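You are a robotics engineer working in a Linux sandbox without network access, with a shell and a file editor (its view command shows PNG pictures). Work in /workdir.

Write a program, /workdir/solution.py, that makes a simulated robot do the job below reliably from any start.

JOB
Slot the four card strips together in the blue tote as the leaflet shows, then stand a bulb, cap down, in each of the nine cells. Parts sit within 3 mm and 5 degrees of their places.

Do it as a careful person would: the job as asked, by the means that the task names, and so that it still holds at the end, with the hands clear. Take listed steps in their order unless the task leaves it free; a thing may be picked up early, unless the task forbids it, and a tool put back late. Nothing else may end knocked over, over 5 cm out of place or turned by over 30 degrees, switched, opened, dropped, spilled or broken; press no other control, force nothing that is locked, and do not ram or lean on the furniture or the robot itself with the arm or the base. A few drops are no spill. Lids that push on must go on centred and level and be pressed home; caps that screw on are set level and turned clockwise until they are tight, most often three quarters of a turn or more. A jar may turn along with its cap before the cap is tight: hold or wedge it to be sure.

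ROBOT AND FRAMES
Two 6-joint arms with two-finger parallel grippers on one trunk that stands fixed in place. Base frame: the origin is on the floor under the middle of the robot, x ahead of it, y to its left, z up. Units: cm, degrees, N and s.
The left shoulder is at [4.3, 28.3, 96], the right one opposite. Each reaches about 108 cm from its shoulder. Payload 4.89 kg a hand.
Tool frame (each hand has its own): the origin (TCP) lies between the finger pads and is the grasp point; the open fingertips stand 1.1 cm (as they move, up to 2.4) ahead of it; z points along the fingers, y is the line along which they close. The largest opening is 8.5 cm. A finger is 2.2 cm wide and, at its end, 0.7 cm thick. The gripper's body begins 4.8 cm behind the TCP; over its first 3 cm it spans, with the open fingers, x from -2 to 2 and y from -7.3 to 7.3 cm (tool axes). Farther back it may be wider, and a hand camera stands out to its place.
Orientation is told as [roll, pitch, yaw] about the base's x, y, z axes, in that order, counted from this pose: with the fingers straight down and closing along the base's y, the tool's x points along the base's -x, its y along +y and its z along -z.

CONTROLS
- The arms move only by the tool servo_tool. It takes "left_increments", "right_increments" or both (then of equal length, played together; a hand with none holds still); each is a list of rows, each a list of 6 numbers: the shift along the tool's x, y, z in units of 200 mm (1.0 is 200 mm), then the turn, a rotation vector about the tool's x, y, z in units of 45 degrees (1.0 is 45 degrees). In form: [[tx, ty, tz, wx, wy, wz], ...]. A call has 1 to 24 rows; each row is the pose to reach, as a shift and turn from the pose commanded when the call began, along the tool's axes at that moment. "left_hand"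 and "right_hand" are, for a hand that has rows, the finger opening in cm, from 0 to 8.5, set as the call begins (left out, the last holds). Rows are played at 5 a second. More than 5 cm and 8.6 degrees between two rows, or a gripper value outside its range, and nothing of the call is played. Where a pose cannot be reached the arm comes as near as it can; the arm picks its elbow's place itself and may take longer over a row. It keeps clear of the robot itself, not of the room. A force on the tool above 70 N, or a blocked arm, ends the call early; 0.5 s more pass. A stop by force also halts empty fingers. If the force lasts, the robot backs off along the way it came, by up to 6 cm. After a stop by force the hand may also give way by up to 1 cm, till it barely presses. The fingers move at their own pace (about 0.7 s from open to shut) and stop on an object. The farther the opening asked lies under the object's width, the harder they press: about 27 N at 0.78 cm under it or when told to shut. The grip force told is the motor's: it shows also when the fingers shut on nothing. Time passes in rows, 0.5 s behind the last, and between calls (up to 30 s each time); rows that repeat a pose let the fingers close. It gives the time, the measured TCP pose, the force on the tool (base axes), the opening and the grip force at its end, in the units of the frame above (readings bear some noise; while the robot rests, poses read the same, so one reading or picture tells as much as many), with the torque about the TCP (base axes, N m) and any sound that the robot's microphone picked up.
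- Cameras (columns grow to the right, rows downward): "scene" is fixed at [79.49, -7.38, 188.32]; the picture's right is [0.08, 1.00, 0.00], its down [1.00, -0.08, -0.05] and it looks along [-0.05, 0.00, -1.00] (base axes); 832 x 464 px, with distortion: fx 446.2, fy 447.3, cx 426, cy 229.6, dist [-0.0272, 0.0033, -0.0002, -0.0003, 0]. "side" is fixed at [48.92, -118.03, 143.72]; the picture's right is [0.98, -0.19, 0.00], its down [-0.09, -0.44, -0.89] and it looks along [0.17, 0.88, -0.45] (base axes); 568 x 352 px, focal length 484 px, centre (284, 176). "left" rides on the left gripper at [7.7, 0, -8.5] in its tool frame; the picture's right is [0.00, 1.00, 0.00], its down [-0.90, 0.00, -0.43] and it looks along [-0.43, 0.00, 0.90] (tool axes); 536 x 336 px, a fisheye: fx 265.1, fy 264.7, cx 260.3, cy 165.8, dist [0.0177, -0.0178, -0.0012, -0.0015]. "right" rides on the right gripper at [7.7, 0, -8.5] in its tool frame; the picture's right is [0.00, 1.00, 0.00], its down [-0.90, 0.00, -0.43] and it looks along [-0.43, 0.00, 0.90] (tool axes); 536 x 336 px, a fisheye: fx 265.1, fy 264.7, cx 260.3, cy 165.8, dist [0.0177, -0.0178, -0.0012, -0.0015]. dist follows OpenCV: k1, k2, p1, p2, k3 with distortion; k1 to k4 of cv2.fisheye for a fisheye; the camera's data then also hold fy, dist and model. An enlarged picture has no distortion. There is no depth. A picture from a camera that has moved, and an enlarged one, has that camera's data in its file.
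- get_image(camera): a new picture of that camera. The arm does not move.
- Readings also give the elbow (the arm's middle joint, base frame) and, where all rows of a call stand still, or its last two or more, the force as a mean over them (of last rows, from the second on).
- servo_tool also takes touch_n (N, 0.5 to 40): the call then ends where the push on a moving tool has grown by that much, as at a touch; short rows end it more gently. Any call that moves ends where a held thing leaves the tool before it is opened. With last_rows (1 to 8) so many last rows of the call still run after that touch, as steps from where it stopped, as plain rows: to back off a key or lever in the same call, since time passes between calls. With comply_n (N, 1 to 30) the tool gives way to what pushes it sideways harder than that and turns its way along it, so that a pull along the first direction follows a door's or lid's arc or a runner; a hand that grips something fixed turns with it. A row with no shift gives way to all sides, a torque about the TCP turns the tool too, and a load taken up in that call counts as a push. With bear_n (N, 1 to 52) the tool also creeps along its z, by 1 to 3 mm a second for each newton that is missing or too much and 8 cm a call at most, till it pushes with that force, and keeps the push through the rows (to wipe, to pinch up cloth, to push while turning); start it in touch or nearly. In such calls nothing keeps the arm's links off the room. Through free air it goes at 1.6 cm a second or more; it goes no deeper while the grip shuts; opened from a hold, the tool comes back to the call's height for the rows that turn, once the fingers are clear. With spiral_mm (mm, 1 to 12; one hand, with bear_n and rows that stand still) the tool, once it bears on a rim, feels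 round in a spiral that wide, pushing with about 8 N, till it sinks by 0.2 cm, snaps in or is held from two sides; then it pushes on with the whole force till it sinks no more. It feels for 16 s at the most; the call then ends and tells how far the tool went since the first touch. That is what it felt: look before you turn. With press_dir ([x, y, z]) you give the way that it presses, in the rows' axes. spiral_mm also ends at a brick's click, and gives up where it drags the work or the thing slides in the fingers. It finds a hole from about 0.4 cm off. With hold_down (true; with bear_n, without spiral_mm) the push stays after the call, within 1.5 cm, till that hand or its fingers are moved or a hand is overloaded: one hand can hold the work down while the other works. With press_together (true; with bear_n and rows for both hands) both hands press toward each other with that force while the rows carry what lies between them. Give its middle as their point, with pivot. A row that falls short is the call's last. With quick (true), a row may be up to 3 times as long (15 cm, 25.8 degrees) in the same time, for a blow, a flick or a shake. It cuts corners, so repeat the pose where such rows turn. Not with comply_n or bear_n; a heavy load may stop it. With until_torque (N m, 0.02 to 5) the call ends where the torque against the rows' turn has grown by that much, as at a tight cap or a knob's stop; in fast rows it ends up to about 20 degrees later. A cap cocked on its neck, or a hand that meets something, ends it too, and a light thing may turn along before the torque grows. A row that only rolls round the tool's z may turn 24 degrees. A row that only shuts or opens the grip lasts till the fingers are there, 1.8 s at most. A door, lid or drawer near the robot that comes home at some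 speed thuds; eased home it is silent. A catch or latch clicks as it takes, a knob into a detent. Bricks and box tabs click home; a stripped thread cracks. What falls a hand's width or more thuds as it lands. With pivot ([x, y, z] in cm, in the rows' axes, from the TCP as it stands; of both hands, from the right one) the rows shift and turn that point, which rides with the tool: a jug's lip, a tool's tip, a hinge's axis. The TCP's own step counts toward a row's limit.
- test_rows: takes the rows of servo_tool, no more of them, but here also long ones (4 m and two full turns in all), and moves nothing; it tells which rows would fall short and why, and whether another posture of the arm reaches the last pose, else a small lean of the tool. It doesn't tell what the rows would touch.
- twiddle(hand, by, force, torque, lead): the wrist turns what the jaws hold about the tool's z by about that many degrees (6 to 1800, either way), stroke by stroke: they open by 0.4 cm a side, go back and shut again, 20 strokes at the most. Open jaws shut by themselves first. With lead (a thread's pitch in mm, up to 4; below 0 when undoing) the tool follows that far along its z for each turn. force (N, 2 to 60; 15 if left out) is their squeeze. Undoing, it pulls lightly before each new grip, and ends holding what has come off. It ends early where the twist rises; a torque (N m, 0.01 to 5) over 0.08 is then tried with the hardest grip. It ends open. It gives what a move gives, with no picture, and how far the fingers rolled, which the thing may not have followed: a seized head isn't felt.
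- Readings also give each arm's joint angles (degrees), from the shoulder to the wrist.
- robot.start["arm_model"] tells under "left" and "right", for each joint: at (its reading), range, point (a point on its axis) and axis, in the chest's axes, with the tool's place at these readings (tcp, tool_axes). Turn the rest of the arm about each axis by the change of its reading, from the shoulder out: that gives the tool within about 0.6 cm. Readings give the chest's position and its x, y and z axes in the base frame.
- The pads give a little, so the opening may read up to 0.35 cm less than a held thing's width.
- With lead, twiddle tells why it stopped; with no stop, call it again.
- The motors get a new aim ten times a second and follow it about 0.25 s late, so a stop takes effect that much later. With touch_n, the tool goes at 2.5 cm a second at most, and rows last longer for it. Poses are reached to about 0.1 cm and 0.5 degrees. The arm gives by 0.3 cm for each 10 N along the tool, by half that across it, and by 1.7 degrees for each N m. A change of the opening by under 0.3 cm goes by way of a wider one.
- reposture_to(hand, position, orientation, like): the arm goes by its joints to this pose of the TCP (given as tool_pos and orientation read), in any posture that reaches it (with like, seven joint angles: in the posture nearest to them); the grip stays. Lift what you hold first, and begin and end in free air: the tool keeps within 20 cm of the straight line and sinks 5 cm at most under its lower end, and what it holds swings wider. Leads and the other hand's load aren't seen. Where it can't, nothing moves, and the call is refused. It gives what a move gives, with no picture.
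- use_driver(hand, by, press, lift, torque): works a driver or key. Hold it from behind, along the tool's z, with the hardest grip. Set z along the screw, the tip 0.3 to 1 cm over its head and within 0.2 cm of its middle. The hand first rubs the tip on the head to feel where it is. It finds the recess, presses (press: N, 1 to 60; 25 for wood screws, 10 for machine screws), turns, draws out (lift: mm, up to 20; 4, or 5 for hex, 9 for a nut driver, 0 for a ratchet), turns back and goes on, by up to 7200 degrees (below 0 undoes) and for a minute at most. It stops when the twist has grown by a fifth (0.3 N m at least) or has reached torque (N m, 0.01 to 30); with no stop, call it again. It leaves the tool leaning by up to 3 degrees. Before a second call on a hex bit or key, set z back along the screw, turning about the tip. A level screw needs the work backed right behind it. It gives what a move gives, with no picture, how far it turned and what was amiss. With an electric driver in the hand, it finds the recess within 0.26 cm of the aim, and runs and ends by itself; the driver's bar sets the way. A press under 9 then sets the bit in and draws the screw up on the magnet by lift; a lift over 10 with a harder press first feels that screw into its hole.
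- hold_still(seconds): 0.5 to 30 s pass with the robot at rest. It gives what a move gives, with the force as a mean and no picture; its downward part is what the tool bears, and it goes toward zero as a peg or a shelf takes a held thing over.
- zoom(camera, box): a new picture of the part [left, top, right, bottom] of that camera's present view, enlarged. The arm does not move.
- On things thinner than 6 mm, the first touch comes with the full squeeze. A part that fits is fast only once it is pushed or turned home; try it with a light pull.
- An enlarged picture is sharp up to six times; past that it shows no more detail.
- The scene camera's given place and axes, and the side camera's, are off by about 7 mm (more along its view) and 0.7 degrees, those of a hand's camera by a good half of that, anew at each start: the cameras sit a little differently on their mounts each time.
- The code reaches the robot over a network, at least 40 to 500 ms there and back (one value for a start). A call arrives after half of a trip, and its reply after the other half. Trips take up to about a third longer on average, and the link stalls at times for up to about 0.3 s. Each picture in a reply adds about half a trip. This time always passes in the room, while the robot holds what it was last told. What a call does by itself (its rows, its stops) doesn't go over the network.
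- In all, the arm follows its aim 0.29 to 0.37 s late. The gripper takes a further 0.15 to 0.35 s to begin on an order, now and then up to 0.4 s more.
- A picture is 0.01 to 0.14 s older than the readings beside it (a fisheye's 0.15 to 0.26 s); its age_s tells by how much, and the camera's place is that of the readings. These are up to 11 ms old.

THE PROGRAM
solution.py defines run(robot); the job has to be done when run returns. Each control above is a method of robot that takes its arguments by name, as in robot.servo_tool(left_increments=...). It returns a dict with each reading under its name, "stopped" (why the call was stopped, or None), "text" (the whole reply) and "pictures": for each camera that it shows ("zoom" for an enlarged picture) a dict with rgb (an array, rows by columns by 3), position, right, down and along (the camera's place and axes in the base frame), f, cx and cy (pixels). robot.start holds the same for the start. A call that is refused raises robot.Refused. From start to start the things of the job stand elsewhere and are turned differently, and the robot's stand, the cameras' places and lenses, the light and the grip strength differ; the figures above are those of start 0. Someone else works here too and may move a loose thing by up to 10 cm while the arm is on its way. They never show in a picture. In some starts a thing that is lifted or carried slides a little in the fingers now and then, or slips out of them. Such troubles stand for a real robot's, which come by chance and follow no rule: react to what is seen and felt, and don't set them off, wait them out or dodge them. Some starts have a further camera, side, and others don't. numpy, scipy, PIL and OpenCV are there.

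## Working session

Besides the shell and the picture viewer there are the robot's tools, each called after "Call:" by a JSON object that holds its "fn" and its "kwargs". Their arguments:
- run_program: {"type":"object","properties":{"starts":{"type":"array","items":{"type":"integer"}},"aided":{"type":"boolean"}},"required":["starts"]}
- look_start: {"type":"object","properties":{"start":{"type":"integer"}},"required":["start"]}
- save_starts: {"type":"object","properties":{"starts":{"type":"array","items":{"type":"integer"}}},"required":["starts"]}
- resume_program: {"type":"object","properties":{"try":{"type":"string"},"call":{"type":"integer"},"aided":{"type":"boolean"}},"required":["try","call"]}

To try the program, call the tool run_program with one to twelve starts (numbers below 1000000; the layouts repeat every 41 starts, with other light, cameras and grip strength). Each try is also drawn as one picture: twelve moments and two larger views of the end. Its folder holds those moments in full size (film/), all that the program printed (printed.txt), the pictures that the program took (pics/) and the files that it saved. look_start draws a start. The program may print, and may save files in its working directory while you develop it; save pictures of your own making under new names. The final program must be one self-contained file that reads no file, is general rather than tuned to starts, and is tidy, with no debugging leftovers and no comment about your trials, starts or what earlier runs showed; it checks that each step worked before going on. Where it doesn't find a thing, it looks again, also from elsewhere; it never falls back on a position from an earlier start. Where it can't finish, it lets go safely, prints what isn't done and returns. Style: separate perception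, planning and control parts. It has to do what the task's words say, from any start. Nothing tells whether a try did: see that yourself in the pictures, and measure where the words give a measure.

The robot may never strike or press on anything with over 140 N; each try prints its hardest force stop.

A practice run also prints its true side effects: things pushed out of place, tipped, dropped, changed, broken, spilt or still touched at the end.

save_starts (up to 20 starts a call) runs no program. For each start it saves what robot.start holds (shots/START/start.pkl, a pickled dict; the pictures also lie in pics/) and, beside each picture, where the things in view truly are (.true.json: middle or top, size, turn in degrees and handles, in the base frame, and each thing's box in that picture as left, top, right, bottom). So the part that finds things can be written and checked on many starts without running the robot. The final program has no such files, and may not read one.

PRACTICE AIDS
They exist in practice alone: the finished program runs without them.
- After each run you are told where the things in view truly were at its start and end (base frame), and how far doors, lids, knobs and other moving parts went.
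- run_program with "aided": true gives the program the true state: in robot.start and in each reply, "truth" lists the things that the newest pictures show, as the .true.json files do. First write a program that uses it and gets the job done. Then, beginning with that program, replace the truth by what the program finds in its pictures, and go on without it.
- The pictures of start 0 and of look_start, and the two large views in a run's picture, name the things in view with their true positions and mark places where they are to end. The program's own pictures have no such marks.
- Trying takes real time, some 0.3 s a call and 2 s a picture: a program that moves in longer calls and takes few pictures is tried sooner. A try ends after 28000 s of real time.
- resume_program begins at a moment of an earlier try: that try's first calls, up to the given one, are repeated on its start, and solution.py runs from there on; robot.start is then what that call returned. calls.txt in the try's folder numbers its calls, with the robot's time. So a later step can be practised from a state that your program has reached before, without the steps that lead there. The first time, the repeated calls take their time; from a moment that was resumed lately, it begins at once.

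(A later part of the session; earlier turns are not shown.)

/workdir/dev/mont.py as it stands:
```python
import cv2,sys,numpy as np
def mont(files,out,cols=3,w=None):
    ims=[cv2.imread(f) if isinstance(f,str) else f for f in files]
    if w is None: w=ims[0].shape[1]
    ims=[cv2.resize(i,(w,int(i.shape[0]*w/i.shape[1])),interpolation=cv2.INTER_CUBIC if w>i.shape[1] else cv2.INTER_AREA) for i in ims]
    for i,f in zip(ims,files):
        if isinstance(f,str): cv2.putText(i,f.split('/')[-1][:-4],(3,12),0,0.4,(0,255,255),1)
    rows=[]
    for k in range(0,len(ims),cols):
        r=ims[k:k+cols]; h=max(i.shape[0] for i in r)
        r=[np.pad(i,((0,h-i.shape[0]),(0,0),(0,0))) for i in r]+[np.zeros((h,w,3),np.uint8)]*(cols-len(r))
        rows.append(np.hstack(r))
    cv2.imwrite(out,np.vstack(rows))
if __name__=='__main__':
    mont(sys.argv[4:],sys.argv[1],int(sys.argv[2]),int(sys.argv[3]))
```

```bash
cd /workdir && cat src/e_reach.py src/f_plans.py
```

```text
# ======================================================================================
# Planning: where the arms reach, and the room that they need
# ======================================================================================

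SIDE = {'left': 1, 'right': -1}
UPPER_ARM, FOREARM, ARM_OFFSET, WRIST_OFFSET, TOOL_LENGTH = 42.5, 39.2, 13.4, 10.0, 24.2
JOINT_LIMITS = np.array([[-150, -80, 8, -30, 20, -170], [150, 100, 158, 240, 160, 170]])
DOWN = np.diag([-1.0, 1.0, -1.0, 1.0])
CAMERA = frame(np.c_[Y, unit([-0.9, 0, -0.43]), unit([-0.43, 0, 0.9])], [7.7, 0, -8.5])
WIDE_OPEN = 8.5


def shoulder(hand):
    return np.array([6.0, 42.0 * SIDE[hand], 96.0])


def bearings(radians):
    """The level direction at each bearing, and the one to the left of it."""
    out = np.stack([np.cos(radians), np.sin(radians), 0 * radians], -1)
    return out, np.cross(Z, out)


def joints(hand, poses):
    """The six joint angles for poses of the tool, and how much farther the arm could stretch."""
    side, x, z = SIDE[hand], poses[..., :3, 0], poses[..., :3, 2]
    wrist = place(poses) - TOOL_LENGTH * z - shoulder(hand)
    aside = np.arcsin(np.clip(ARM_OFFSET / np.hypot(wrist[..., 0], wrist[..., 1]), -1, 1))
    bearing = np.arctan2(wrist[..., 1], wrist[..., 0]) + side * aside
    out, left = bearings(bearing)
    link = unit(np.cross(z, left))
    end = wrist - WRIST_OFFSET * link
    ahead, above = np.sum(end * out, -1), end[..., 2]
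    length = np.hypot(ahead, above)
    elbow = np.arccos(np.clip((length ** 2 - UPPER_ARM ** 2 - FOREARM ** 2) / (2 * UPPER_ARM * FOREARM), -1, 1))
    lift = np.arctan2(ahead, above) - np.arctan2(FOREARM * np.sin(elbow), UPPER_ARM + FOREARM * np.cos(elbow))
    nod = lift + elbow - np.arctan2(-link[..., 2], np.sum(link * out, -1))
    swing = np.pi / 2 + side * np.arcsin(np.clip(np.sum(z * left, -1), -1, 1))
    roll = side * np.arctan2(np.sum(np.cross(z, link) * x, -1), -np.sum(link * x, -1))
    angles = np.degrees(np.stack([-side * bearing, lift, elbow, nod, swing, roll], -1))
    return angles, UPPER_ARM + FOREARM - length


def linkage(hand, angles):
    """The tool's pose at these joint angles, and balls that cover the arm."""
    side = SIDE[hand]
    base, lift, bend, nod, swing, roll = np.moveaxis(np.radians(angles)[..., None], -2, 0)
    out, left = bearings(-side * base[..., 0])
    inward = -side * left
    elbow = shoulder(hand) + UPPER_ARM * (np.sin(lift) * out + np.cos(lift) * Z)
    end = elbow + FOREARM * (np.sin(lift + bend) * out + np.cos(lift + bend) * Z)
    link = np.cos(lift + bend - nod) * out - np.sin(lift + bend - nod) * Z
    corner = end + ARM_OFFSET * inward
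    wrist = corner + WRIST_OFFSET * link
    z = np.sin(swing) * np.cross(left, link) + np.cos(swing) * inward
    x = np.sin(side * roll) * np.cross(z, link) - np.cos(roll) * link
    limbs = [(shoulder(hand) + 14 * inward, elbow + 14 * inward, 6.5, 5), (elbow, elbow + 7 * inward, 7.0, 2),
             (elbow, end, 4.8, 8), (end - 2 * inward, corner, 4.6, 4), (corner - 2 * link, wrist, 4.6, 3),
             (wrist - 2 * z, wrist + 4 * z, 4.6, 2)]
    balls = [np.concatenate([a + share * (b - a), 0 * roll + radius], -1)
             for a, b, radius, count in limbs for share in np.linspace(0, 1, count)]
    return frame(np.stack([x, np.cross(z, x), z], -1), wrist + TOOL_LENGTH * z), np.stack(balls, -2)


def reachable(hand, poses, spare=0.4):
    angles, slack = joints(hand, poses)
    return (slack > spare) & np.all((angles > JOINT_LIMITS[0]) & (angles < JOINT_LIMITS[1]), axis=-1)


def fingertip(opening):
    """How far the fingertips stand ahead of the TCP."""
    return np.sqrt(5.7 ** 2 - (opening / 2 - 0.52) ** 2) - 3.25


def hand_balls(opening):
    """Balls in the tool's frame that cover the gripper and its camera."""
    tip, pad = fingertip(opening), opening / 2
    finger = [(x, pad + 0.35, tip - 0.35, 0.35) for x in (-0.75, 0, 0.75)]
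    for x in (-1, 1):
        finger += [(0.45 * x, pad + 0.65, tip - back, 0.65) for back in (1.3, 2.2, 3.1)]
        finger += [(0.75 * x, pad + 0.95, tip - back, 0.35) for back in (1.0, 1.7)]
        finger += [(x, pad + 1.2, tip - 4.4, 0.95), (x, pad + 2.7, tip - 4.9, 0.95),
                   (0.8 * x, pad / 2 + 4.2, tip - 6.8, 1.3)]
    finger = np.array(finger + [(0, 5.3, tip - 9, 1.9), (0, 2, -7, 2.3)])
    body = [(0, 0, -11, 4.0), (0, 0, -15, 4.0), (0, 0, -19, 4.2), (-4.4, 0, -10.2, 2.6),
            (8.2, 0, -9.8, 2.4), (5.2, 0, -12, 2.2)]
    return np.vstack([finger, finger * [1, -1, 1, 1], body])


def body_balls(hand, poses, riders):
    """The balls of the arm, and of what rides with the tool, for a pose or a stack of poses."""
    centres = apply(poses, riders[:, :3])
    radii = np.broadcast_to(riders[:, 3:], centres.shape[:-1] + (1,))
    return np.concatenate([linkage(hand, joints(hand, poses)[0])[1], np.concatenate([centres, radii], -1)], -2)


def room(hand, poses, riders, solids):
    """The least gap between the solids and an arm with its riders; -9 where it does not reach."""
    gaps = np.full(poses.shape[:-2], -9.0)
    good = reachable(hand, poses)
    if good.any():
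        balls = body_balls(hand, poses[good], riders)
        gaps[good] = (solids.distance(balls[..., :3], balls[..., 3] + 4.0) - balls[..., 3]).min(-1)
    return gaps


def effort(hand, start, poses):
    """Roughly how many seconds it takes to get from one pose to each of the others."""
    change = np.abs(joints(hand, poses)[0] - joints(hand, start)[0])
    return np.maximum(change.max(-1) / 40, gap(start, poses) / 20)


def straight(a, b):
    step = untwist(inverse(a) @ b)
    return between(a, b, int(max(np.linalg.norm(step[:3]) / 0.8, np.linalg.norm(step[3:]) / 1.6)) + 1)


def swept(hand, a, b, direct):
    """The way from a to b with the joints turning evenly, or with the TCP kept on a direct line."""
    first, last = joints(hand, a)[0], joints(hand, b)[0]
    steps = int(max(np.abs(last - first).sum() / 2, gap(a, b) / 0.8)) + 1
    shares = np.arange(1, steps + 1)[:, None] / steps
    path = linkage(hand, first + shares * (last - first))[0]
    return frame(path[:, :3, :3], place(a) + shares * (place(b) - place(a))) if direct else path


def raised(hand, pose, height):
    """The pose lifted to a height, and drawn toward the shoulder as far as the reach demands."""
    if place(pose)[2] >= height:
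        return pose
    inward = unit((shoulder(hand) - place(pose)) * [1, 1, 0])
    poses = shift(np.outer(np.arange(0, 12, 0.5), inward) + (height - place(pose)[2]) * Z) @ pose
    return poses[np.argmax(reachable(hand, poses, 0.8))]


def plan_route(hand, start, goal, riders, solids, margin=2.2):
    """The lowest clear way between two poses, or None."""
    ends = np.stack([start, goal])
    balls = body_balls(hand, ends, riders)
    end_room = (solids.distance(balls[..., :3], balls[..., 3] + 4.0) - balls[..., 3]).min(-1)
    lowest = min(place(start)[2], place(goal)[2])
    for height in [lowest] + [h for h in (86, 88, 90, 92, 95, 98, 102, 107, 114, 122) if h > lowest + 0.5]:
        a, b = raised(hand, start, height), raised(hand, goal, height)
        for direct in (True, False):
            path = np.concatenate([straight(start, a), swept(hand, a, b, direct), straight(b, goal)])
            away = np.stack([gap(path, end) + angle(path[:, :3, 0], end[:3, 0]) / 6 for end in ends], -1)
            needed = np.minimum(margin, (end_room - 0.15 + 0.2 * np.maximum(away - 4, 0)).min(-1))
            jumps = np.abs(np.diff(joints(hand, path)[0], axis=0)).max()
            checked = (np.arange(len(path)) % 2 == 0) & (away[:, 0] > 1)
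            if jumps < 30 and np.all(room(hand, path[checked], riders, solids) >= needed[checked]):
                return path
    return None


def tool_turns(leans, yaws=12):
    """Poses of a tool that points down or leans to some side, at each turn about its own axis."""
    axes = circle(12)
    tilts = np.concatenate([turn(axes, np.full(12, lean))[:12 if lean else 1] for lean in leans])
    return (tilts[:, None] @ turn(Z, np.arange(yaws) * 360 / yaws) @ DOWN).reshape(-1, 4, 4)


def viewpoints(target, distances, leans=(0, 15, 30, 45)):
    """Poses of the tool whose camera has the target a little above the middle of its picture."""
    sights = apply(CAMERA, np.outer(distances, unit([0, -0.12, 1])))
    return (shift(target) @ tool_turns(leans)[:, None] @ shift(-sights)).reshape(-1, 4, 4)


def parked(hand):
    """A pose beside the table that leaves the table in sight and within the other arm's reach."""
    return standing(36, 60 * SIDE[hand], 0, 104) @ DOWN


# ======================================================================================
# Planning: the world, and how to take things and put them
# ======================================================================================

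class World:
    """What is known of the things on the table."""

    def __init__(self):
        self.tote = self.carrier = self.holder = self.leaflet = None
        self.strips, self.bulbs = [], []
        self.grooves, self.cells = set(), set()
        self.spots = np.zeros((0, 3))
        self.surveyed = False

    def leaflet_solids(self):
        return self.leaflet.solids() if self.leaflet else Solids()

    def solids(self, without=None, bulbs=True):
        things = [self.tote, self.carrier, self.holder, self.leaflet] + self.strips
        things += [Strip(key[0], self.tote.groove(key)) for key in self.grooves]
        if bulbs:
            things += self.bulbs + [Bulb(self.tote.seat(cell)) for cell in self.cells]
        table = Solids([box([42, -150, 60], [200, 150, TABLE])])
        return sum((thing.solids() for thing in things if thing and thing is not without), table)

    def obstacles(self, without=None):
        """Until all things are found, a layer as high as any of them covers the table."""
        layer = [] if self.surveyed else [box([42, -150, TABLE], [200, 150, TABLE + 9.5])]
        return self.solids(without) + Solids(layer)

    def open_grooves(self):
        """The grooves whose turn it is: the white strips go in before the brown ones."""
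        left = [key for key in Tote.GROOVES if key not in self.grooves]
        return [key for key in left if key[0] == left[0][0]]

    def open_cells(self):
        """The empty cells, the farthest first, so that a leaning hand passes over empty ones."""
        return sorted((cell for cell in Tote.CELLS if cell not in self.cells),
                      key=lambda cell: -np.linalg.norm(place(self.tote.seat(cell)) - shoulder('right')))

    def free_spots(self, hand, near, without=None):
        """Clear places on the table within easy reach, the nearest first."""
        reach = np.linalg.norm((self.spots - shoulder(hand))[:, :2], axis=1)
        solids = self.solids(without)
        clear = np.min([Solids(solids.boxes[1:], solids.balls).distance(self.spots + Z * z) for z in (1, 6)], axis=0)
        cost = np.linalg.norm(self.spots - near, axis=1) / 10 - 1.5 * clear + np.abs(reach - 70) / 8
        good = np.flatnonzero((clear > 7) & (reach > 50) & (reach < 86))
        return self.spots[good][best_apart(shift(self.spots[good]), -cost[good], 5, 9.0)]


Take = collections.namedtuple('Take', 'hand thing grasp opening')
Put = collections.namedtuple('Put', 'kind key poses')

BACK_OFF = 8.0
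BULB_GRIP, BULB_OPENING, BULB_RELEASE, BULB_AHEAD = 3.8, 6.5, 5.25, 1.25
STRIP_OPENING, STRIP_RELEASE = 3.0, 1.8


def load_balls(load):
    return Solids(balls=load.balls()).moved(load.pose).balls


def backed(poses, distance):
    return poses @ shift(-distance * Z)


def lifted(poses, distance):
    return shift(distance * Z) @ poses


def take_room(hand, tools, opening, solids, lift):
    """The least room for open fingers that come up to each pose along their axis and then lift."""
    steps = np.stack([backed(tools, distance) for distance in (0, 1.5, 3.5, BACK_OFF)])
    gaps = room(hand, steps, hand_balls(opening), solids)
    gaps[-1] -= 1.0
    return np.where(reachable(hand, lifted(tools, lift), 0.2), gaps.min(0), -9.0)


def put_room(hand, tools, opening, solids, rise):
    """The least room for fingers that come straight down to each pose, open, and draw back."""
    steps = np.stack([tools, lifted(tools, 1.2), lifted(tools, 3), lifted(tools, rise), backed(tools, 1.2), backed(tools, 4)])
    return room(hand, steps, hand_balls(opening), solids).min(0)


# ---- strips

def top_grasps(strip, leans, offsets=(0.0,)):
    """Tool poses in a strip's frame that pinch its top edge, leaning along the strip."""
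    return np.array([shift([offset, 0, strip.half[2] - 0.9]) @ turn(Y, lean) @ turn(Z, yaw) @ DOWN
                     for offset in offsets for lean in leans for yaw in (0, 180)])


def insertion(strip, groove, end):
    """The poses by which a strip enters its grooves, from hovering to home.

    It has hardly any play along its length. So one corner goes in first, well short of its wall,
    and is then laid against the wall, which leaves all the play to the other corner."""
    corner = np.array([end * strip.half[0], 0, -strip.half[2]])
    rim = Tote.HEIGHT - Tote.FLOOR
    steps = [(-0.25, rim + 2.4, 5), (-0.25, rim - 1.2, 5), (0.13, rim - 1.2, 5), (0.22, rim - 1.2, 0),
             (0.04, rim - 1.5, 0), (0.04, 0, 0)]
    return np.array([groove @ shift(corner + [end * out, 0, up]) @ turn(Y, end * pitch) @ shift(-corner)
                     for out, up, pitch in steps])


def plan_strip_put(hand, load, start, world):
    """The best way into an open groove for a held strip, and its cost; or None."""
    puts = [Put('groove', key, insertion(load, world.tote.groove(key) @ turn(Z, flip), end))
            for key in world.open_grooves() if key[0] == load.colour for flip in (0, 180) for end in (-1, 1)]
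    if not puts:
        return None
    tools = np.array([put.poses for put in puts]) @ inverse(load.pose)
    gaps = room(hand, np.concatenate([tools, backed(tools[:, -1:], 4)], axis=1), hand_balls(STRIP_RELEASE), world.solids())
    reach = np.array([np.linalg.norm(place(put.poses[-1]) - shoulder(hand)) for put in puts])
    costs = (0.1 * effort(hand, start, tools[:, 0]) - 0.1 * reach + angle(-tools[:, -1, :3, 2], Z) / 25
             + np.maximum(2 - joints(hand, tools)[1].min(1), 0))
    costs[gaps.min(1) < 0.25] = np.inf
    return (puts[np.argmin(costs)], costs.min()) if np.isfinite(costs.min()) else None


def plan_strip_take(strips, starts, world):
    """The best way to take one of the strips such that the same hand can put it in; or None."""
    options = []
    for leans, offsets in (((0, 10, -10), (0,)), ((20, -20, 30, -30, 40, -40), (0,)), ((0, 15, -15, 30, -30), (-1.5, 1.5, -7, 7))):
        for strip, hand in itertools.product(strips, HANDS):
            grasps = top_grasps(strip, leans, offsets)
            tools = strip.pose @ grasps
            gaps = take_room(hand, tools, STRIP_OPENING, world.solids(), 6.0)
            for k in np.flatnonzero(gaps > 0.25):
                put = plan_strip_put(hand, strip.at(inverse(grasps[k])), tools[k], world)
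                if put:
                    cost = put[1] + 0.1 * effort(hand, starts[hand], tools[k]) + 0.02 * gap(strip.pose, world.tote.pose)
                    cost += np.maximum(2 - joints(hand, tools[k])[1], 0) - 0.03 * SIDE[hand] * place(strip.pose)[1]
                    options.append((cost, Take(hand, strip, grasps[k], STRIP_OPENING)))
        if options:
            return min(options, key=lambda option: option[0])[1]
    return None


# ---- bulbs

def globe_grasp(lean):
    """The tool's pose in a bulb's frame; it leans about the line along which the fingers close."""
    return turn(Y, lean) @ DOWN @ shift(-BULB_AHEAD * Z)


def bulb_targets(kind, hand, near, world, without):
    """For each place of this kind, its key and the poses that a bulb may have there."""
    if kind == 'cell':
        yaws = np.add.outer([0, 90, 180, 270], [33, 38, 43, 47, 52, 57]).ravel()
        return [(cell, world.tote.seat(cell) @ turn(Z, yaws)) for cell in world.open_cells()]
    spots = world.free_spots(hand, near, without)
    if kind == 'stand':
        return [(None, shift(spot + Z * Bulb.FOOT) @ turn(Z, np.arange(0, 360, 20))) for spot in spots]
    targets = []
    for spot in spots:
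        outward = np.degrees(np.arctan2(*(spot - shoulder(hand))[1::-1])) - 12 * SIDE[hand]
        targets.append((None, (shift(spot + Z * Bulb.RADIUS) @ turn(Z, outward + np.array([-20, 0, 20]))[:, None]
                               @ turn(Y, -78) @ turn(Z, np.array([0, 180]))).reshape(-1, 4, 4)))
    return targets


def plan_bulb_put(kind, hand, load, start, world, without=None, only=None):
    """The best way to put a held bulb in a cell, or to stand or lay it on the table; or None."""
    solids, rise = world.solids(without), 9.5 if kind == 'cell' else 4.0
    for key, poses in bulb_targets(kind, hand, place(start), world, without):
        if only in (None, key):
            tools = poses @ inverse(load.pose)
            gaps = put_room(hand, tools, BULB_RELEASE if kind == 'cell' else BULB_OPENING, solids, rise)
            costs = 0.1 * effort(hand, start, tools) - 6 * np.minimum(gaps, 0.3 if kind == 'cell' else 1.5)
            costs += np.maximum(1.5 - joints(hand, lifted(tools, rise))[1], 0)
            costs[gaps < (0.0 if kind == 'cell' else 0.8)] = np.inf
            if np.isfinite(costs.min()):
                best = poses[np.argmin(costs)]
                return Put(kind, key, np.stack([lifted(best, rise), best]))
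    return None


BULB_LEANS = {'cell': (0, 10, 20, 30, 38), 'stand': (0, 15, 30, 40, 48, 54, 59, 64, 70), 'lay': (80, 65, 95, 50, 110, 125)}


def plan_bulb_take(bulb, kind, starts, world, least_room):
    """The best way to take a bulb such that the same hand can put it in a place of this kind; or None."""
    solids = world.solids(bulb)
    poses = bulb.pose @ turn(Z, np.arange(0, 360, 10))
    hands = sorted(HANDS, key=lambda hand: np.linalg.norm(place(bulb.pose) - shoulder(hand)) + 12 * SIDE[hand])
    for size, hand in itertools.product(BULB_LEANS[kind], hands):
        options = []
        for lean, opening in itertools.product({size, -size}, (BULB_OPENING, 5.7)):
            tools = poses @ globe_grasp(lean)
            gaps = take_room(hand, tools, opening, solids, 3.0)
            costs = 0.1 * effort(hand, starts[hand], tools) - np.minimum(gaps, 1.5) + 2 * np.abs(tools[:, 2, 1]) - opening
            costs[gaps < least_room] = np.inf
            k = np.argmin(costs)
            if np.isfinite(costs[k]):
                options.append((costs[k], tools[k], Take(hand, bulb.at(poses[k]), globe_grasp(lean), opening)))
        for _, tool, take in sorted(options, key=lambda option: option[0]):
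            if plan_bulb_put(kind, hand, bulb.at(inverse(take.grasp)), tool, world, bulb):
                return take
    return None
```

```bash
cd /workdir && cat src/g_control.py dev/lib.py dev/rec.py dev/collect.py dev/fake.py
```

```text
# ======================================================================================
# Control
# ======================================================================================

class Setback(Exception):
    """A step went otherwise than planned."""


class Arm:
    """One arm: its latest readings, the pose that it was last told, and what it holds."""
    ROW_UNITS = np.array([20.0, 20.0, 20.0, 45.0, 45.0, 45.0])

    def __init__(self, robot, hand):
        self.robot, self.hand = robot, hand
        self.read(robot.start)
        self.aim = self.pose
        self.opening = min(self.width, WIDE_OPEN)
        self.load = None

    def read(self, reply):
        rotation = Rotation.from_euler('xyz', reply[self.hand + '_orientation'], degrees=True).as_matrix()
        self.pose = frame(rotation, reply[self.hand + '_tool_pos']) @ DOWN
        self.width = reply[self.hand + '_gripper_width']
        self.force = np.array(reply[self.hand + '_contact_force'])

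    def riders(self):
        """Balls in the tool's frame that cover the hand and its load."""
        if self.load is None:
            return hand_balls(self.opening)
        return np.vstack([hand_balls(max(self.width, 0)), Solids(balls=self.load.balls()).moved(self.load.pose).balls])

    def solids(self):
        return Solids(balls=body_balls(self.hand, self.pose, self.riders()))

    def play(self, poses, **options):
        """One call of the servo. Returns why it stopped early, or None."""
        rows = untwist(inverse(self.aim) @ poses) / self.ROW_UNITS
        reply = self.robot.servo_tool(**{self.hand + '_increments': rows.tolist()}, **options)
        self.read(reply)
        fell_short = gap(self.pose, poses[-1]) > 1.5 and not reply['stopped']
        self.aim = self.pose if reply['stopped'] or fell_short else poses[-1]
        return 'the arm fell short' if fell_short else reply['stopped']

    def follow(self, path, step=4.0, rest=0, touch=None):
        """Follow a dense path in rows of the given length. Returns whether it ended at a touch."""
        steps = untwist(inverse(np.concatenate([[self.aim], path[:-1]])) @ path)
        done = np.cumsum(np.maximum(np.linalg.norm(steps[:, :3], axis=1) / step,
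                                    np.linalg.norm(steps[:, 3:], axis=1) / 7.8) + 1e-6)
        count = int(np.ceil(done[-1]))
        marks = np.arange(1, count + 1) * done[-1] / count
        index = np.searchsorted(done, marks - 1e-9)
        behind = (done[index] - marks) / np.diff(done, prepend=0)[index]
        rows = path[index] @ twist(untwist(inverse(twist(steps[index]))) * behind[:, None])
        chunks = np.array_split(rows, -(-count // 20))
        chunks[-1] = np.concatenate([chunks[-1], np.repeat(rows[-1:], rest, axis=0)])
        for chunk in chunks:
            stopped = self.play(chunk, **({'touch_n': touch} if touch else {}))
            if stopped and touch and 'force' in stopped:
                return True
            if stopped:
                raise Setback(f'the {self.hand} arm stopped: {stopped}')
        return False

    def move(self, goal, step=2.0, rest=0, touch=None):
        return self.follow(straight(self.aim, goal), step, rest, touch)

    def grip(self, opening):
        self.opening = opening
        self.play(self.aim[None], **{self.hand + '_hand': float(opening)})


class Rig:
    """Both arms and all cameras, moving among the things of a world."""

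    def __init__(self, robot, world):
        self.robot, self.world = robot, world
        self.arms = {hand: Arm(robot, hand) for hand in HANDS}
        self.mounts = {camera: np.zeros(6) for camera in robot.start['pictures']}

    def other(self, arm):
        return self.arms['right' if arm.hand == 'left' else 'left']

    def view(self, picture, camera):
        view = View(picture, self.mounts[camera])
        view.blockers = self.arms['left'].solids() + self.arms['right'].solids()
        return view

    def look(self, camera):
        return self.view(self.robot.get_image(camera=camera)['pictures'][camera], camera)

    def zoom(self, camera, view, points, border=8):
        """An enlarged picture of the part of a view that holds these points."""
        pixels = view.project(points)
        corners = np.clip([pixels.min(0) - border, pixels.max(0) + border], 0, view.size - 1)
        reply = self.robot.zoom(camera=camera, box=corners.astype(int).ravel().tolist())
        return self.view(reply['pictures']['zoom'], camera)

    def obstacles(self, arm, without=()):
        other = self.other(arm).solids()
        other.balls[:, 3] += 1.0
        return self.world.solids(without) + other

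    def route(self, arm, goal):
        return plan_route(arm.hand, arm.aim, goal, arm.riders(), self.obstacles(arm))

    def travel(self, arm, goal, rest=0, step=4.0):
        """Go to a pose by a clear way. The other arm makes room where it has to."""
        route, other = self.route(arm, goal), self.other(arm)
        if route is None and other.load is None and gap(other.aim, parked(other.hand)) > 1:
            self.park(other)
            route = self.route(arm, goal)
        if route is None:
            raise Setback(f'no clear way for the {arm.hand} arm')
        arm.follow(route, step, rest)

    def park(self, arm):
        if gap(arm.aim, parked(arm.hand)) > 1:
            route = self.route(arm, parked(arm.hand))
            if route is None:
                raise Setback(f'no clear way to park the {arm.hand} arm')
            arm.follow(route, 4.8)

    def look_from(self, arm, poses, merits):
        """Take a picture from the pose with the most merit that the arm gets to readily."""
        merits = merits - 0.1 * effort(arm.hand, arm.aim, poses)
        merits[room(arm.hand, poses, arm.riders(), self.obstacles(arm)) < 2.5] = -np.inf
        for k in np.argsort(-merits)[:12]:
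            route = self.route(arm, poses[k]) if np.isfinite(merits[k]) else None
            if route is not None:
                arm.follow(route, rest=3)
                return self.look(arm.hand)
        return None

    def look_around(self, arm, target, distance, count, steep=50):
        """Pictures of a place from several sides, with the camera turned differently in each."""
        poses = viewpoints(target, [distance])
        eyes = poses @ CAMERA
        sights = unit(place(eyes) - target)
        base = -np.maximum(angle(sights, Z) - (90 - steep), 0) / 10
        views = []
        for _ in range(count):
            news = [np.minimum(angle(eyes[:, :3, 0], view.pose[:3, 0]) / 80, 1)
                    + np.minimum(angle(sights, place(view.pose) - target) / 45, 1) for view in views]
            view = self.look_from(arm, poses, base + np.min(news, axis=0) if views else base)
            views += [view] if view else []
        return views


"""Load the source parts into one namespace, plus helpers for looking at data."""
import glob,pickle,json,sys,time
for _f in sorted(glob.glob('/workdir/src/*.py')): exec(compile(open(_f).read(),_f,'exec'))
sys.path.insert(0,'/workdir/dev'); sys.path.insert(0,'/workdir')
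from mont import mont
np.set_printoptions(precision=2,suppress=True,linewidth=170)
def start(s): return pickle.load(open(f'/workdir/shots/{s}/start.pkl','rb'))
def truth(s):
    out=[]
    for f in glob.glob(f'/workdir/shots/{s}/pics/*.true.json'):
        for t in json.load(open(f))['things']:
            if not any(o['name']==t['name'] and o['centre']==t['centre'] for o in out): out.append(t)
    return out
def draw(view,things,k=2,blockers=None,crop=True,coarse=False,pad=25):
    im=cv2.resize((view.rgb[...,::-1]*255).clip(0,255).astype(np.uint8),None,fx=k,fy=k,interpolation=cv2.INTER_CUBIC); U=[]
    for t in things:
        if not hasattr(t,'outline'): continue
        p,n,c=visible_outline(t,view,blockers or Solids(),coarse)
        for u in (view.project(p)+.5)*k-.5: cv2.circle(im,tuple((u*8).round().astype(int)),8,(0,0,255),-1,cv2.LINE_AA,3); U.append(u)
    if crop and U:
        a=np.maximum(np.min(U,0)-pad*k,0).astype(int); b=(np.max(U,0)+pad*k).astype(int); im=im[a[1]:b[1],a[0]:b[0]].copy()
    return im
def draw_balls(im,view,balls,k=1,col=(0,0,255)):
    for b in balls:
        u=(view.project(b[:3])+.5)*k-.5; r=b[3]/view.pixel(b[:3])*k
        if np.abs(u).max()<5000 and r<2000: cv2.circle(im,tuple(u.round().astype(int)),int(r),col,1,cv2.LINE_AA)
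    return im
def bgr(view,k=1): return cv2.resize((view.rgb[...,::-1]*255).clip(0,255).astype(np.uint8),None,fx=k,fy=k,interpolation=cv2.INTER_CUBIC)
import os
if os.path.exists('/workdir/view/m.png'): os.remove('/workdir/view/m.png')
def named(T,n): return [t for t in T if n in t['name']]
def calls(run): return pickle.load(open(f'/workdir/runs/{run}/calls.pkl','rb'))
def arms_of(reply):
    class R: start=reply
    return {h:Arm(R,h) for h in HANDS}
def views_of(run):
    """All pictures of a recorded run: (tag, camera, view, truth, call index), and the mounts."""
    log=calls(run); mounts={c:np.zeros(6) for c in log[0][2]['pictures']}; out=[]; last=log[0][2]
    for i,(n,k,r,tag) in enumerate(log):
        if 'left_tool_pos' in r: last=r
        if n in ('get_image','zoom'):
            c=k['camera']; v=View(r['pictures'][c if n=='get_image' else 'zoom'],mounts[c]); A=arms_of(last)
            v.blockers=A['left'].solids()+A['right'].solids(); v.tag,v.cam,v.truth,v.i,v.arms,v.zoomed=tag,c,r.get('truth'),i,A,n=='zoom'; out.append(v)
    return out,mounts
RUNS=[f'008_start{s}' for s in (0,2,3,7,10,11,12,14)]
def calibrated(run):
    V,M=views_of(run); sc=[v for v in V if v.tag=='scene']; tv=[v for v in V if v.tag=='tote']
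    tote=find_tote(sc)
    fit(tote,tv,flat(3,3),(2.5,1.5,1,.5),mounts=[M['left'],M['right']],mount_spread=[.3]*6)
    sup=fit(tote,tv,flat(1,1),(.4,.25,.15,.1),mounts=[M['left'],M['right']],mount_spread=[.4]*6)
    sup2=fit(tote,[v for v in V if v.tag in('scene','scene_bulbs')],np.zeros(6),(3,2,1,.5,.3,.2),mounts=[M['scene']],mount_spread=[.7,.7,1.2,.7,.7,.7])
    return V,M,tote,sup,sup2


# ---- development recorder ----
import pickle as _pk, time as _time, traceback as _tb
class Rec:
    def __init__(s, robot):
        s.r = robot; s.start = robot.start; s.Refused = robot.Refused; s.log = [('start', {}, dict(robot.start), '')]; s.tag = ''; s.truth = robot.start.get('truth'); s.last = robot.start
    def __getattr__(s, name):
        def call(**k):
            r = getattr(s.r, name)(**k); s.log.append((name, k, dict(r), s.tag)); s.last = r
            if r.get('truth'): s.truth = r['truth']
            return r
        return call
    def save(s): _pk.dump(s.log, open('calls.pkl', 'wb'))
np.set_printoptions(precision=2, suppress=True, linewidth=160)
def run(robot):
    rec=Rec(robot)
    try: collect(rec)
    except Exception: _tb.print_exc()
    rec.save()
def collect(rec):
    w=World(); rig=Rig(rec,w); L,R=rig.arms['left'],rig.arms['right']
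    rig.park(L); rig.park(R)
    rec.tag='scene'; v=rig.look('scene'); T=rec.truth
    w.tote=find_tote([v])[0]; w.leaflet=find_standing(Leaflet(None),[v],range(-60,61,10))[0]
    ho=find_standing(Holder(None),[v],range(-90,90,15))[0]
    B=np.array([t['centre'] for t in T if 'pearl' in t['name']])
    rec.tag='scene_holder'; rig.zoom('scene',v,place(ho.pose)+circle(8)*18+Z*4)
    rec.tag='scene_bulbs'; rig.zoom('scene',v,np.vstack([B,place(w.tote.pose)+circle(8)*16]),25)
    rec.tag='tote'; rig.look_around(L,place(w.tote.pose)+Z*3,30,3)
    rec.tag='holder'; rig.look_around(L,place(ho.pose)+Z*5,28,2,55); rig.park(L)
    rec.tag='tote'; rig.look_around(R,place(w.tote.pose)+Z*3,30,3)
    rec.tag='bulbs'; rig.look_around(R,(B.min(0)+B.max(0))/2,48,2,55)
    bs=sorted([t for t in T if 'pearl' in t['name']],key=lambda t:-t['tilt']+.01*t['centre'][0])
    for t in bs[:2]:
        rec.tag='bulb'; rig.look_around(R,np.array(t['centre']),22,2,45)
    if abs(place(w.tote.pose)[0]-78.7)<1 and abs(heading(w.tote.pose))<2:
        rec.tag='dead'; P=standing(70,-10,20,100)@DOWN; rig.travel(R,P,3); f=open('dead.txt','w')
        for k in (0,2,5,3):
            for d in (.03,.06,.09,.12,.2,.3,.6,1.2):
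                P=P@twist(np.eye(6)[k]*d*(4 if k>2 else 1)); R.play(P[None]); e=untwist(inverse(P)@R.pose); R.play(np.stack([P]*3)); print(k,d,e,untwist(inverse(P)@R.pose),file=f)
        f.close()
    print('t',rec.last.get('t'))
"""A kinematic stand-in for the robot, to catch plain errors before a real try."""
class Fake:
    Refused=Exception
    def __init__(s,n):
        s.start=start(n); s.start['truth']=truth(n); s.state=dict(s.start); s.t=0
        s.P={h:frame(Rotation.from_euler('xyz',s.start[h+'_orientation'],degrees=True).as_matrix(),s.start[h+'_tool_pos'])@DOWN for h in HANDS}
    def servo_tool(s,**k):
        for h in HANDS:
            if h+'_increments' in k:
                rows=np.array(k[h+'_increments'])*Arm.ROW_UNITS; T=np.concatenate([[np.eye(4)],twist(rows)]); d=untwist(inverse(T[:-1])@T[1:])
                assert len(rows)<=24 and np.linalg.norm(d[:,:3],axis=1).max()<=5 and np.linalg.norm(d[:,3:],axis=1).max()<=8.6,d
                s.P[h]=s.P[h]@T[-1]; s.t+=len(rows)*.2+.8
                s.state[h+'_tool_pos']=place(s.P[h]); s.state[h+'_orientation']=Rotation.from_matrix((s.P[h]@DOWN)[:3,:3]).as_euler('xyz',degrees=True)
        s.state['stopped']=None; s.state['t']=s.t
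        return dict(s.state)
    def get_image(s,camera):
        p=dict(s.start['pictures'][camera])
        if camera in HANDS:
            C=s.P[camera]@CAMERA; p.update(position=place(C),right=C[:3,0],down=C[:3,1],along=C[:3,2]); print(camera,place(C),C[:3,2],C[:3,0],round(s.t,1))
        return dict(s.state,pictures={camera:p})
    def zoom(s,camera,box): return dict(s.state,pictures={'zoom':s.start['pictures'][camera]})
```

```bash
cd /workdir; ls runs; ls runs/008_start0; cat summ.py; python3 summ.py 2>/dev/null | head -50
```

```text
004_start0
005_start0
006_start0
007_start0
007_start1
007_start4
007_start5
007_start8
007_start9
008_start0
008_start10
008_start11
008_start12
008_start14
008_start2
008_start3
008_start7
calls.pkl
calls.txt
dead.txt
film
film.png
pics
printed.txt
solution.py
import json,glob,pickle,sys
import numpy as np
def truth(s):
    out=[]
    for f in glob.glob(f'shots/{s}/pics/*.true.json'):
        for t in json.load(open(f))['things']:
            if not any(o['name']==t['name'] and o['centre']==t['centre'] for o in out): out.append(t)
    return out
if __name__=='__main__':
  for s in range(60):
    T=truth(s)
    st=pickle.load(open(f'shots/{s}/start.pkl','rb'))
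    tote=[t for t in T if 'tote' in t['name']][0]
    h=[t for t in T if 'strip' in t['name'] and 'holder' not in t['name']]
    B=[t for t in T if 'pearl' in t['name']]
    c=np.array([t['centre'] for t in B])
    print(s,'side' in st['pictures'],'tote',tote['centre'][:2],tote['yaw'],'strips',np.mean([t['centre'] for t in h],0).round(0)[:2],h[0]['yaw'],''.join(t['name'][0] for t in sorted(h,key=lambda t:t['centre'][1])),len(B),'x',c[:,0].min(),c[:,0].max(),'y',c[:,1].min(),c[:,1].max(),[ (t['centre'],t['yaw'],t['tilt']) for t in B if t['tilt']>1], set(t['name'] for t in T)-{'divider tote','white partition strip','brown partition strip','pearl bulb','strip holder','bulb carrier'})
0 True tote [78.7, 1.2] 180.0 strips [75. 33.] 28.0 bwbw 9 x 60.6 94.8 y -42.5 -0.6 [] set()
1 True tote [75.6, 7.3] -11.0 strips [77. 35.] 11.0 bwbw 9 x 61.2 104.0 y -43.8 -11.6 [] set()
2 True tote [79.6, 4.8] -14.0 strips [81. 37.] -16.0 bwbw 9 x 65.6 110.7 y -47.2 -15.7 [([67.3, -20.2, 76.0], 96.0, 79)] set()
3 True tote [73.3, 1.1] 94.0 strips [76. 27.] 14.0 bwbw 9 x 66.7 99.7 y -47.2 0.9 [([72.2, -46.3, 76.0], 6.0, 79)] set()
4 True tote [79.6, 15.3] 0.0 strips [82. 46.] 13.0 bwbw 9 x 60.0 97.7 y -36.5 -2.6 [] set()
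5 True tote [74.7, -4.8] -90.0 strips [68. 21.] 11.0 bwbw 9 x 55.6 93.3 y -56.3 -6.9 [] set()
6 True tote [79.0, -4.6] -7.0 strips [86. 23.] -11.0 bwbw 9 x 64.6 99.2 y -53.8 -27.5 [] set()
7 True tote [78.6, 10.7] -163.0 strips [78. 39.] 2.0 bwbw 9 x 60.7 102.0 y -37.8 -4.4 [([86.4, -4.4, 76.0], 9.0, 79)] set()
8 True tote [67.5, 0.6] 96.0 strips [66. 31.] -10.0 bwbw 9 x 58.2 92.4 y -51.0 -26.9 [] set()
9 True tote [66.7, 2.5] -1.0 strips [72. 32.] -5.0 bwbw 9 x 50.0 83.8 y -45.5 -13.4 [] set()
10 True tote [81.9, 6.8] -20.0 strips [76. 35.] -11.0 bwbw 9 x 65.0 111.6 y -45.5 -13.5 [([98.8, -20.0, 76.0], -89.0, 78), ([74.6, -13.5, 76.3], 56.0, 85)] set()
11 True tote [77.4, 2.8] -95.0 strips [72. 29.] 3.0 bwbw 9 x 59.4 103.3 y -46.1 -15.5 [([88.1, -15.5, 76.0], -4.0, 79)] set()
12 True tote [80.7, 0.2] -74.0 strips [76. 31.] -23.0 bwbw 9 x 60.7 101.5 y -47.1 -6.5 [] set()
13 True tote [69.2, 8.4] -1.0 strips [67. 32.] 9.0 bwbw 9 x 55.7 94.8 y -44.9 9.1 [] set()
14 True tote [65.1, 7.8] -1.0 strips [60. 41.] -15.0 bwbw 9 x 50.4 86.0 y -39.6 -10.5 [([83.9, -20.5, 76.0], 90.0, 78)] set()
15 True tote [67.2, 1.2] -90.0 strips [67. 29.] 9.0 bwbw 9 x 51.5 90.9 y -49.8 -17.5 [([84.0, -30.3, 76.0], -102.0, 79)] set()
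16 True tote [74.2, 0.7] -92.0 strips [73. 31.] 18.0 bwbw 9 x 54.8 100.1 y -48.3 -10.4 [] set()
17 True tote [75.1, 13.5] -172.0 strips [80. 46.] 8.0 bwbw 9 x 53.5 96.4 y -34.9 10.0 [] set()
18 True tote [75.8, -0.7] -99.0 strips [85. 30.] -5.0 bwbw 9 x 56.2 88.3 y -50.8 -8.1 [([88.0, -19.9, 76.0], -11.0, 79)] set()
19 True tote [71.5, 13.5] -81.0 strips [63. 41.] 3.0 bwbw 9 x 50.8 89.5 y -35.5 -1.0 [] set()
20 True tote [80.7, -0.2] 87.0 strips [83. 24.] -2.0 bwbw 9 x 65.3 101.0 y -51.2 -16.4 [([72.5, -16.4, 77.0], -77.0, 70)] set()
21 True tote [87.1, -1.2] -11.0 strips [86. 29.] -14.0 bwbw 9 x 71.1 109.0 y -49.0 -20.7 [] set()
22 True tote [74.9, 11.3] 177.0 strips [82. 42.] -23.0 bwbw 9 x 65.9 98.9 y -41.9 -5.4 [] set()
23 True tote [74.4, 4.7] 96.0 strips [70. 30.] -8.0 bwbw 9 x 55.6 89.4 y -44.1 9.4 [([74.0, -13.1, 76.2], -59.0, 84)] set()
24 True tote [88.5, 11.1] -78.0 strips [81. 41.] 0.0 bwbw 9 x 68.4 106.1 y -45.4 -2.7 [([85.2, -45.4, 76.0], -14.0, 78), ([87.3, -8.6, 76.3], -57.0, 85), ([77.9, -36.6, 76.0], -9.0, 79)] set()
25 True tote [68.9, 1.2] 95.0 strips [68. 28.] -20.0 bwbw 9 x 50.8 85.8 y -46.4 -8.2 [([81.4, -17.5, 76.2], -53.0, 84)] set()
26 True tote [86.4, 15.7] -83.0 strips [86. 44.] 10.0 bwbw 9 x 65.4 108.1 y -32.8 17.1 [([71.8, -32.8, 76.0], -44.0, 78)] set()
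27 True tote [81.3, 3.5] 1.0 strips [77. 27.] 16.0 bwbw 9 x 64.5 103.1 y -47.7 -23.4 [([65.2, -24.8, 76.0], -94.0, 78), ([65.8, -32.9, 76.0], 87.0, 78)] set()
28 True tote [65.6, 8.9] -81.0 strips [69. 42.] -10.0 bwbw 9 x 55.2 91.4 y -41.1 -2.7 [] set()
29 True tote [87.5, 12.7] 84.0 strips [82. 39.] 1.0 bwbw 9 x 65.7 106.3 y -38.7 9.1 [] set()
30 True tote [74.0, 15.2] -178.0 strips [68. 44.] -7.0 bwbw 9 x 55.1 89.5 y -35.4 17.7 [] set()
31 True tote [83.6, -0.6] -87.0 strips [93. 31.] -35.0 bwbw 9 x 65.5 105.6 y -47.2 -10.3 [([82.3, -47.2, 76.0], 169.0, 78)] set()
32 True tote [66.3, -5.5] -119.0 strips [78. 23.] 8.0 bwbw 9 x 56.8 91.9 y -57.2 -13.9 [([88.9, -30.8, 76.0], -56.0, 78), ([56.8, -33.2, 76.0], 82.0, 79)] set()
33 True tote [84.8, 2.5] -82.0 strips [86. 37.] 31.0 bwbw 9 x 66.2 110.9 y -48.8 -11.2 [] set()
34 True tote [80.9, -2.8] -173.0 strips [86. 26.] 8.0 bwbw 9 x 66.7 101.7 y -56.5 -20.2 [([84.9, -20.2, 76.0], -175.0, 79), ([98.9, -33.3, 76.0], 84.0, 78)] set()
35 True tote [78.7, 6.6] -104.0 strips [74. 37.] -27.0 bwbw 9 x 60.5 104.7 y -45.2 -11.2 [([76.9, -11.2, 76.2], -138.0, 83)] set()
36 True tote [74.4, 5.1] -85.0 strips [72. 34.] -32.0 bwbw 9 x 55.4 89.0 y -44.4 11.9 [([88.9, -26.3, 76.0], -90.0, 78), ([89.0, -17.7, 76.0], 50.0, 78), ([56.2, -33.5, 76.0], 100.0, 78)] set()
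37 True tote [72.9, 17.7] -89.0 strips [75. 45.] -8.0 bwbw 9 x 56.0 84.6 y -35.0 5.9 [] set()
38 True tote [81.4, 9.9] -100.0 strips [82. 37.] 21.0 bwbw 9 x 60.3 97.7 y -39.4 10.5 [([78.8, -6.8, 76.0], -43.0, 79)] set()
39 True tote [80.2, 0.7] -102.0 strips [72. 29.] -28.0 bwbw 9 x 60.6 97.9 y -52.8 -15.8 [([83.7, -15.8, 76.0], -140.0, 79)] set()
40 True tote [75.0, 0.9] -109.0 strips [69. 30.] 2.0 bwbw 9 x 54.6 94.9 y -51.7 3.0 [] set()
41 True tote [78.7, 1.2] 180.0 strips [75. 33.] 28.0 bwbw 9 x 60.6 94.8 y -42.5 -0.6 [] set()
42 True tote [75.6, 7.3] -11.0 strips [77. 35.] 11.0 bwbw 9 x 61.2 104.0 y -43.8 -11.6 [] set()
43 True tote [79.6, 4.8] -14.0 strips [81. 37.] -17.0 bwbw 9 x 65.6 110.7 y -47.3 -15.7 [([67.3, -20.2, 76.0], 96.0, 79)] set()
44 True tote [73.3, 1.1] 94.0 strips [76. 27.] 14.0 bwbw 9 x 66.7 99.7 y -47.2 0.9 [([72.2, -46.3, 76.0], 6.0, 79)] set()
45 True tote [79.6, 15.3] 0.0 strips [82. 46.] 13.0 bwbw 9 x 60.0 97.7 y -36.5 -2.6 [] set()
46 True tote [74.7, -4.8] -90.0 strips [68. 21.] 11.0 bwbw 9 x 55.6 93.3 y -56.3 -6.9 [] set()
47 True tote [79.0, -4.6] -7.0 strips [86. 23.] -11.0 bwbw 9 x 64.6 99.2 y -53.8 -27.5 [] set()
48 True tote [78.6, 10.7] -163.0 strips [78. 39.] 2.0 bwbw 9 x 60.7 102.0 y -37.8 -4.4 [([86.4, -4.4, 76.0], 9.0, 79)] set()
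49 True tote [67.5, 0.6] 96.0 strips [66. 31.] -10.0 bwbw 9 x 58.2 92.4 y -51.0 -26.9 [] set()
```

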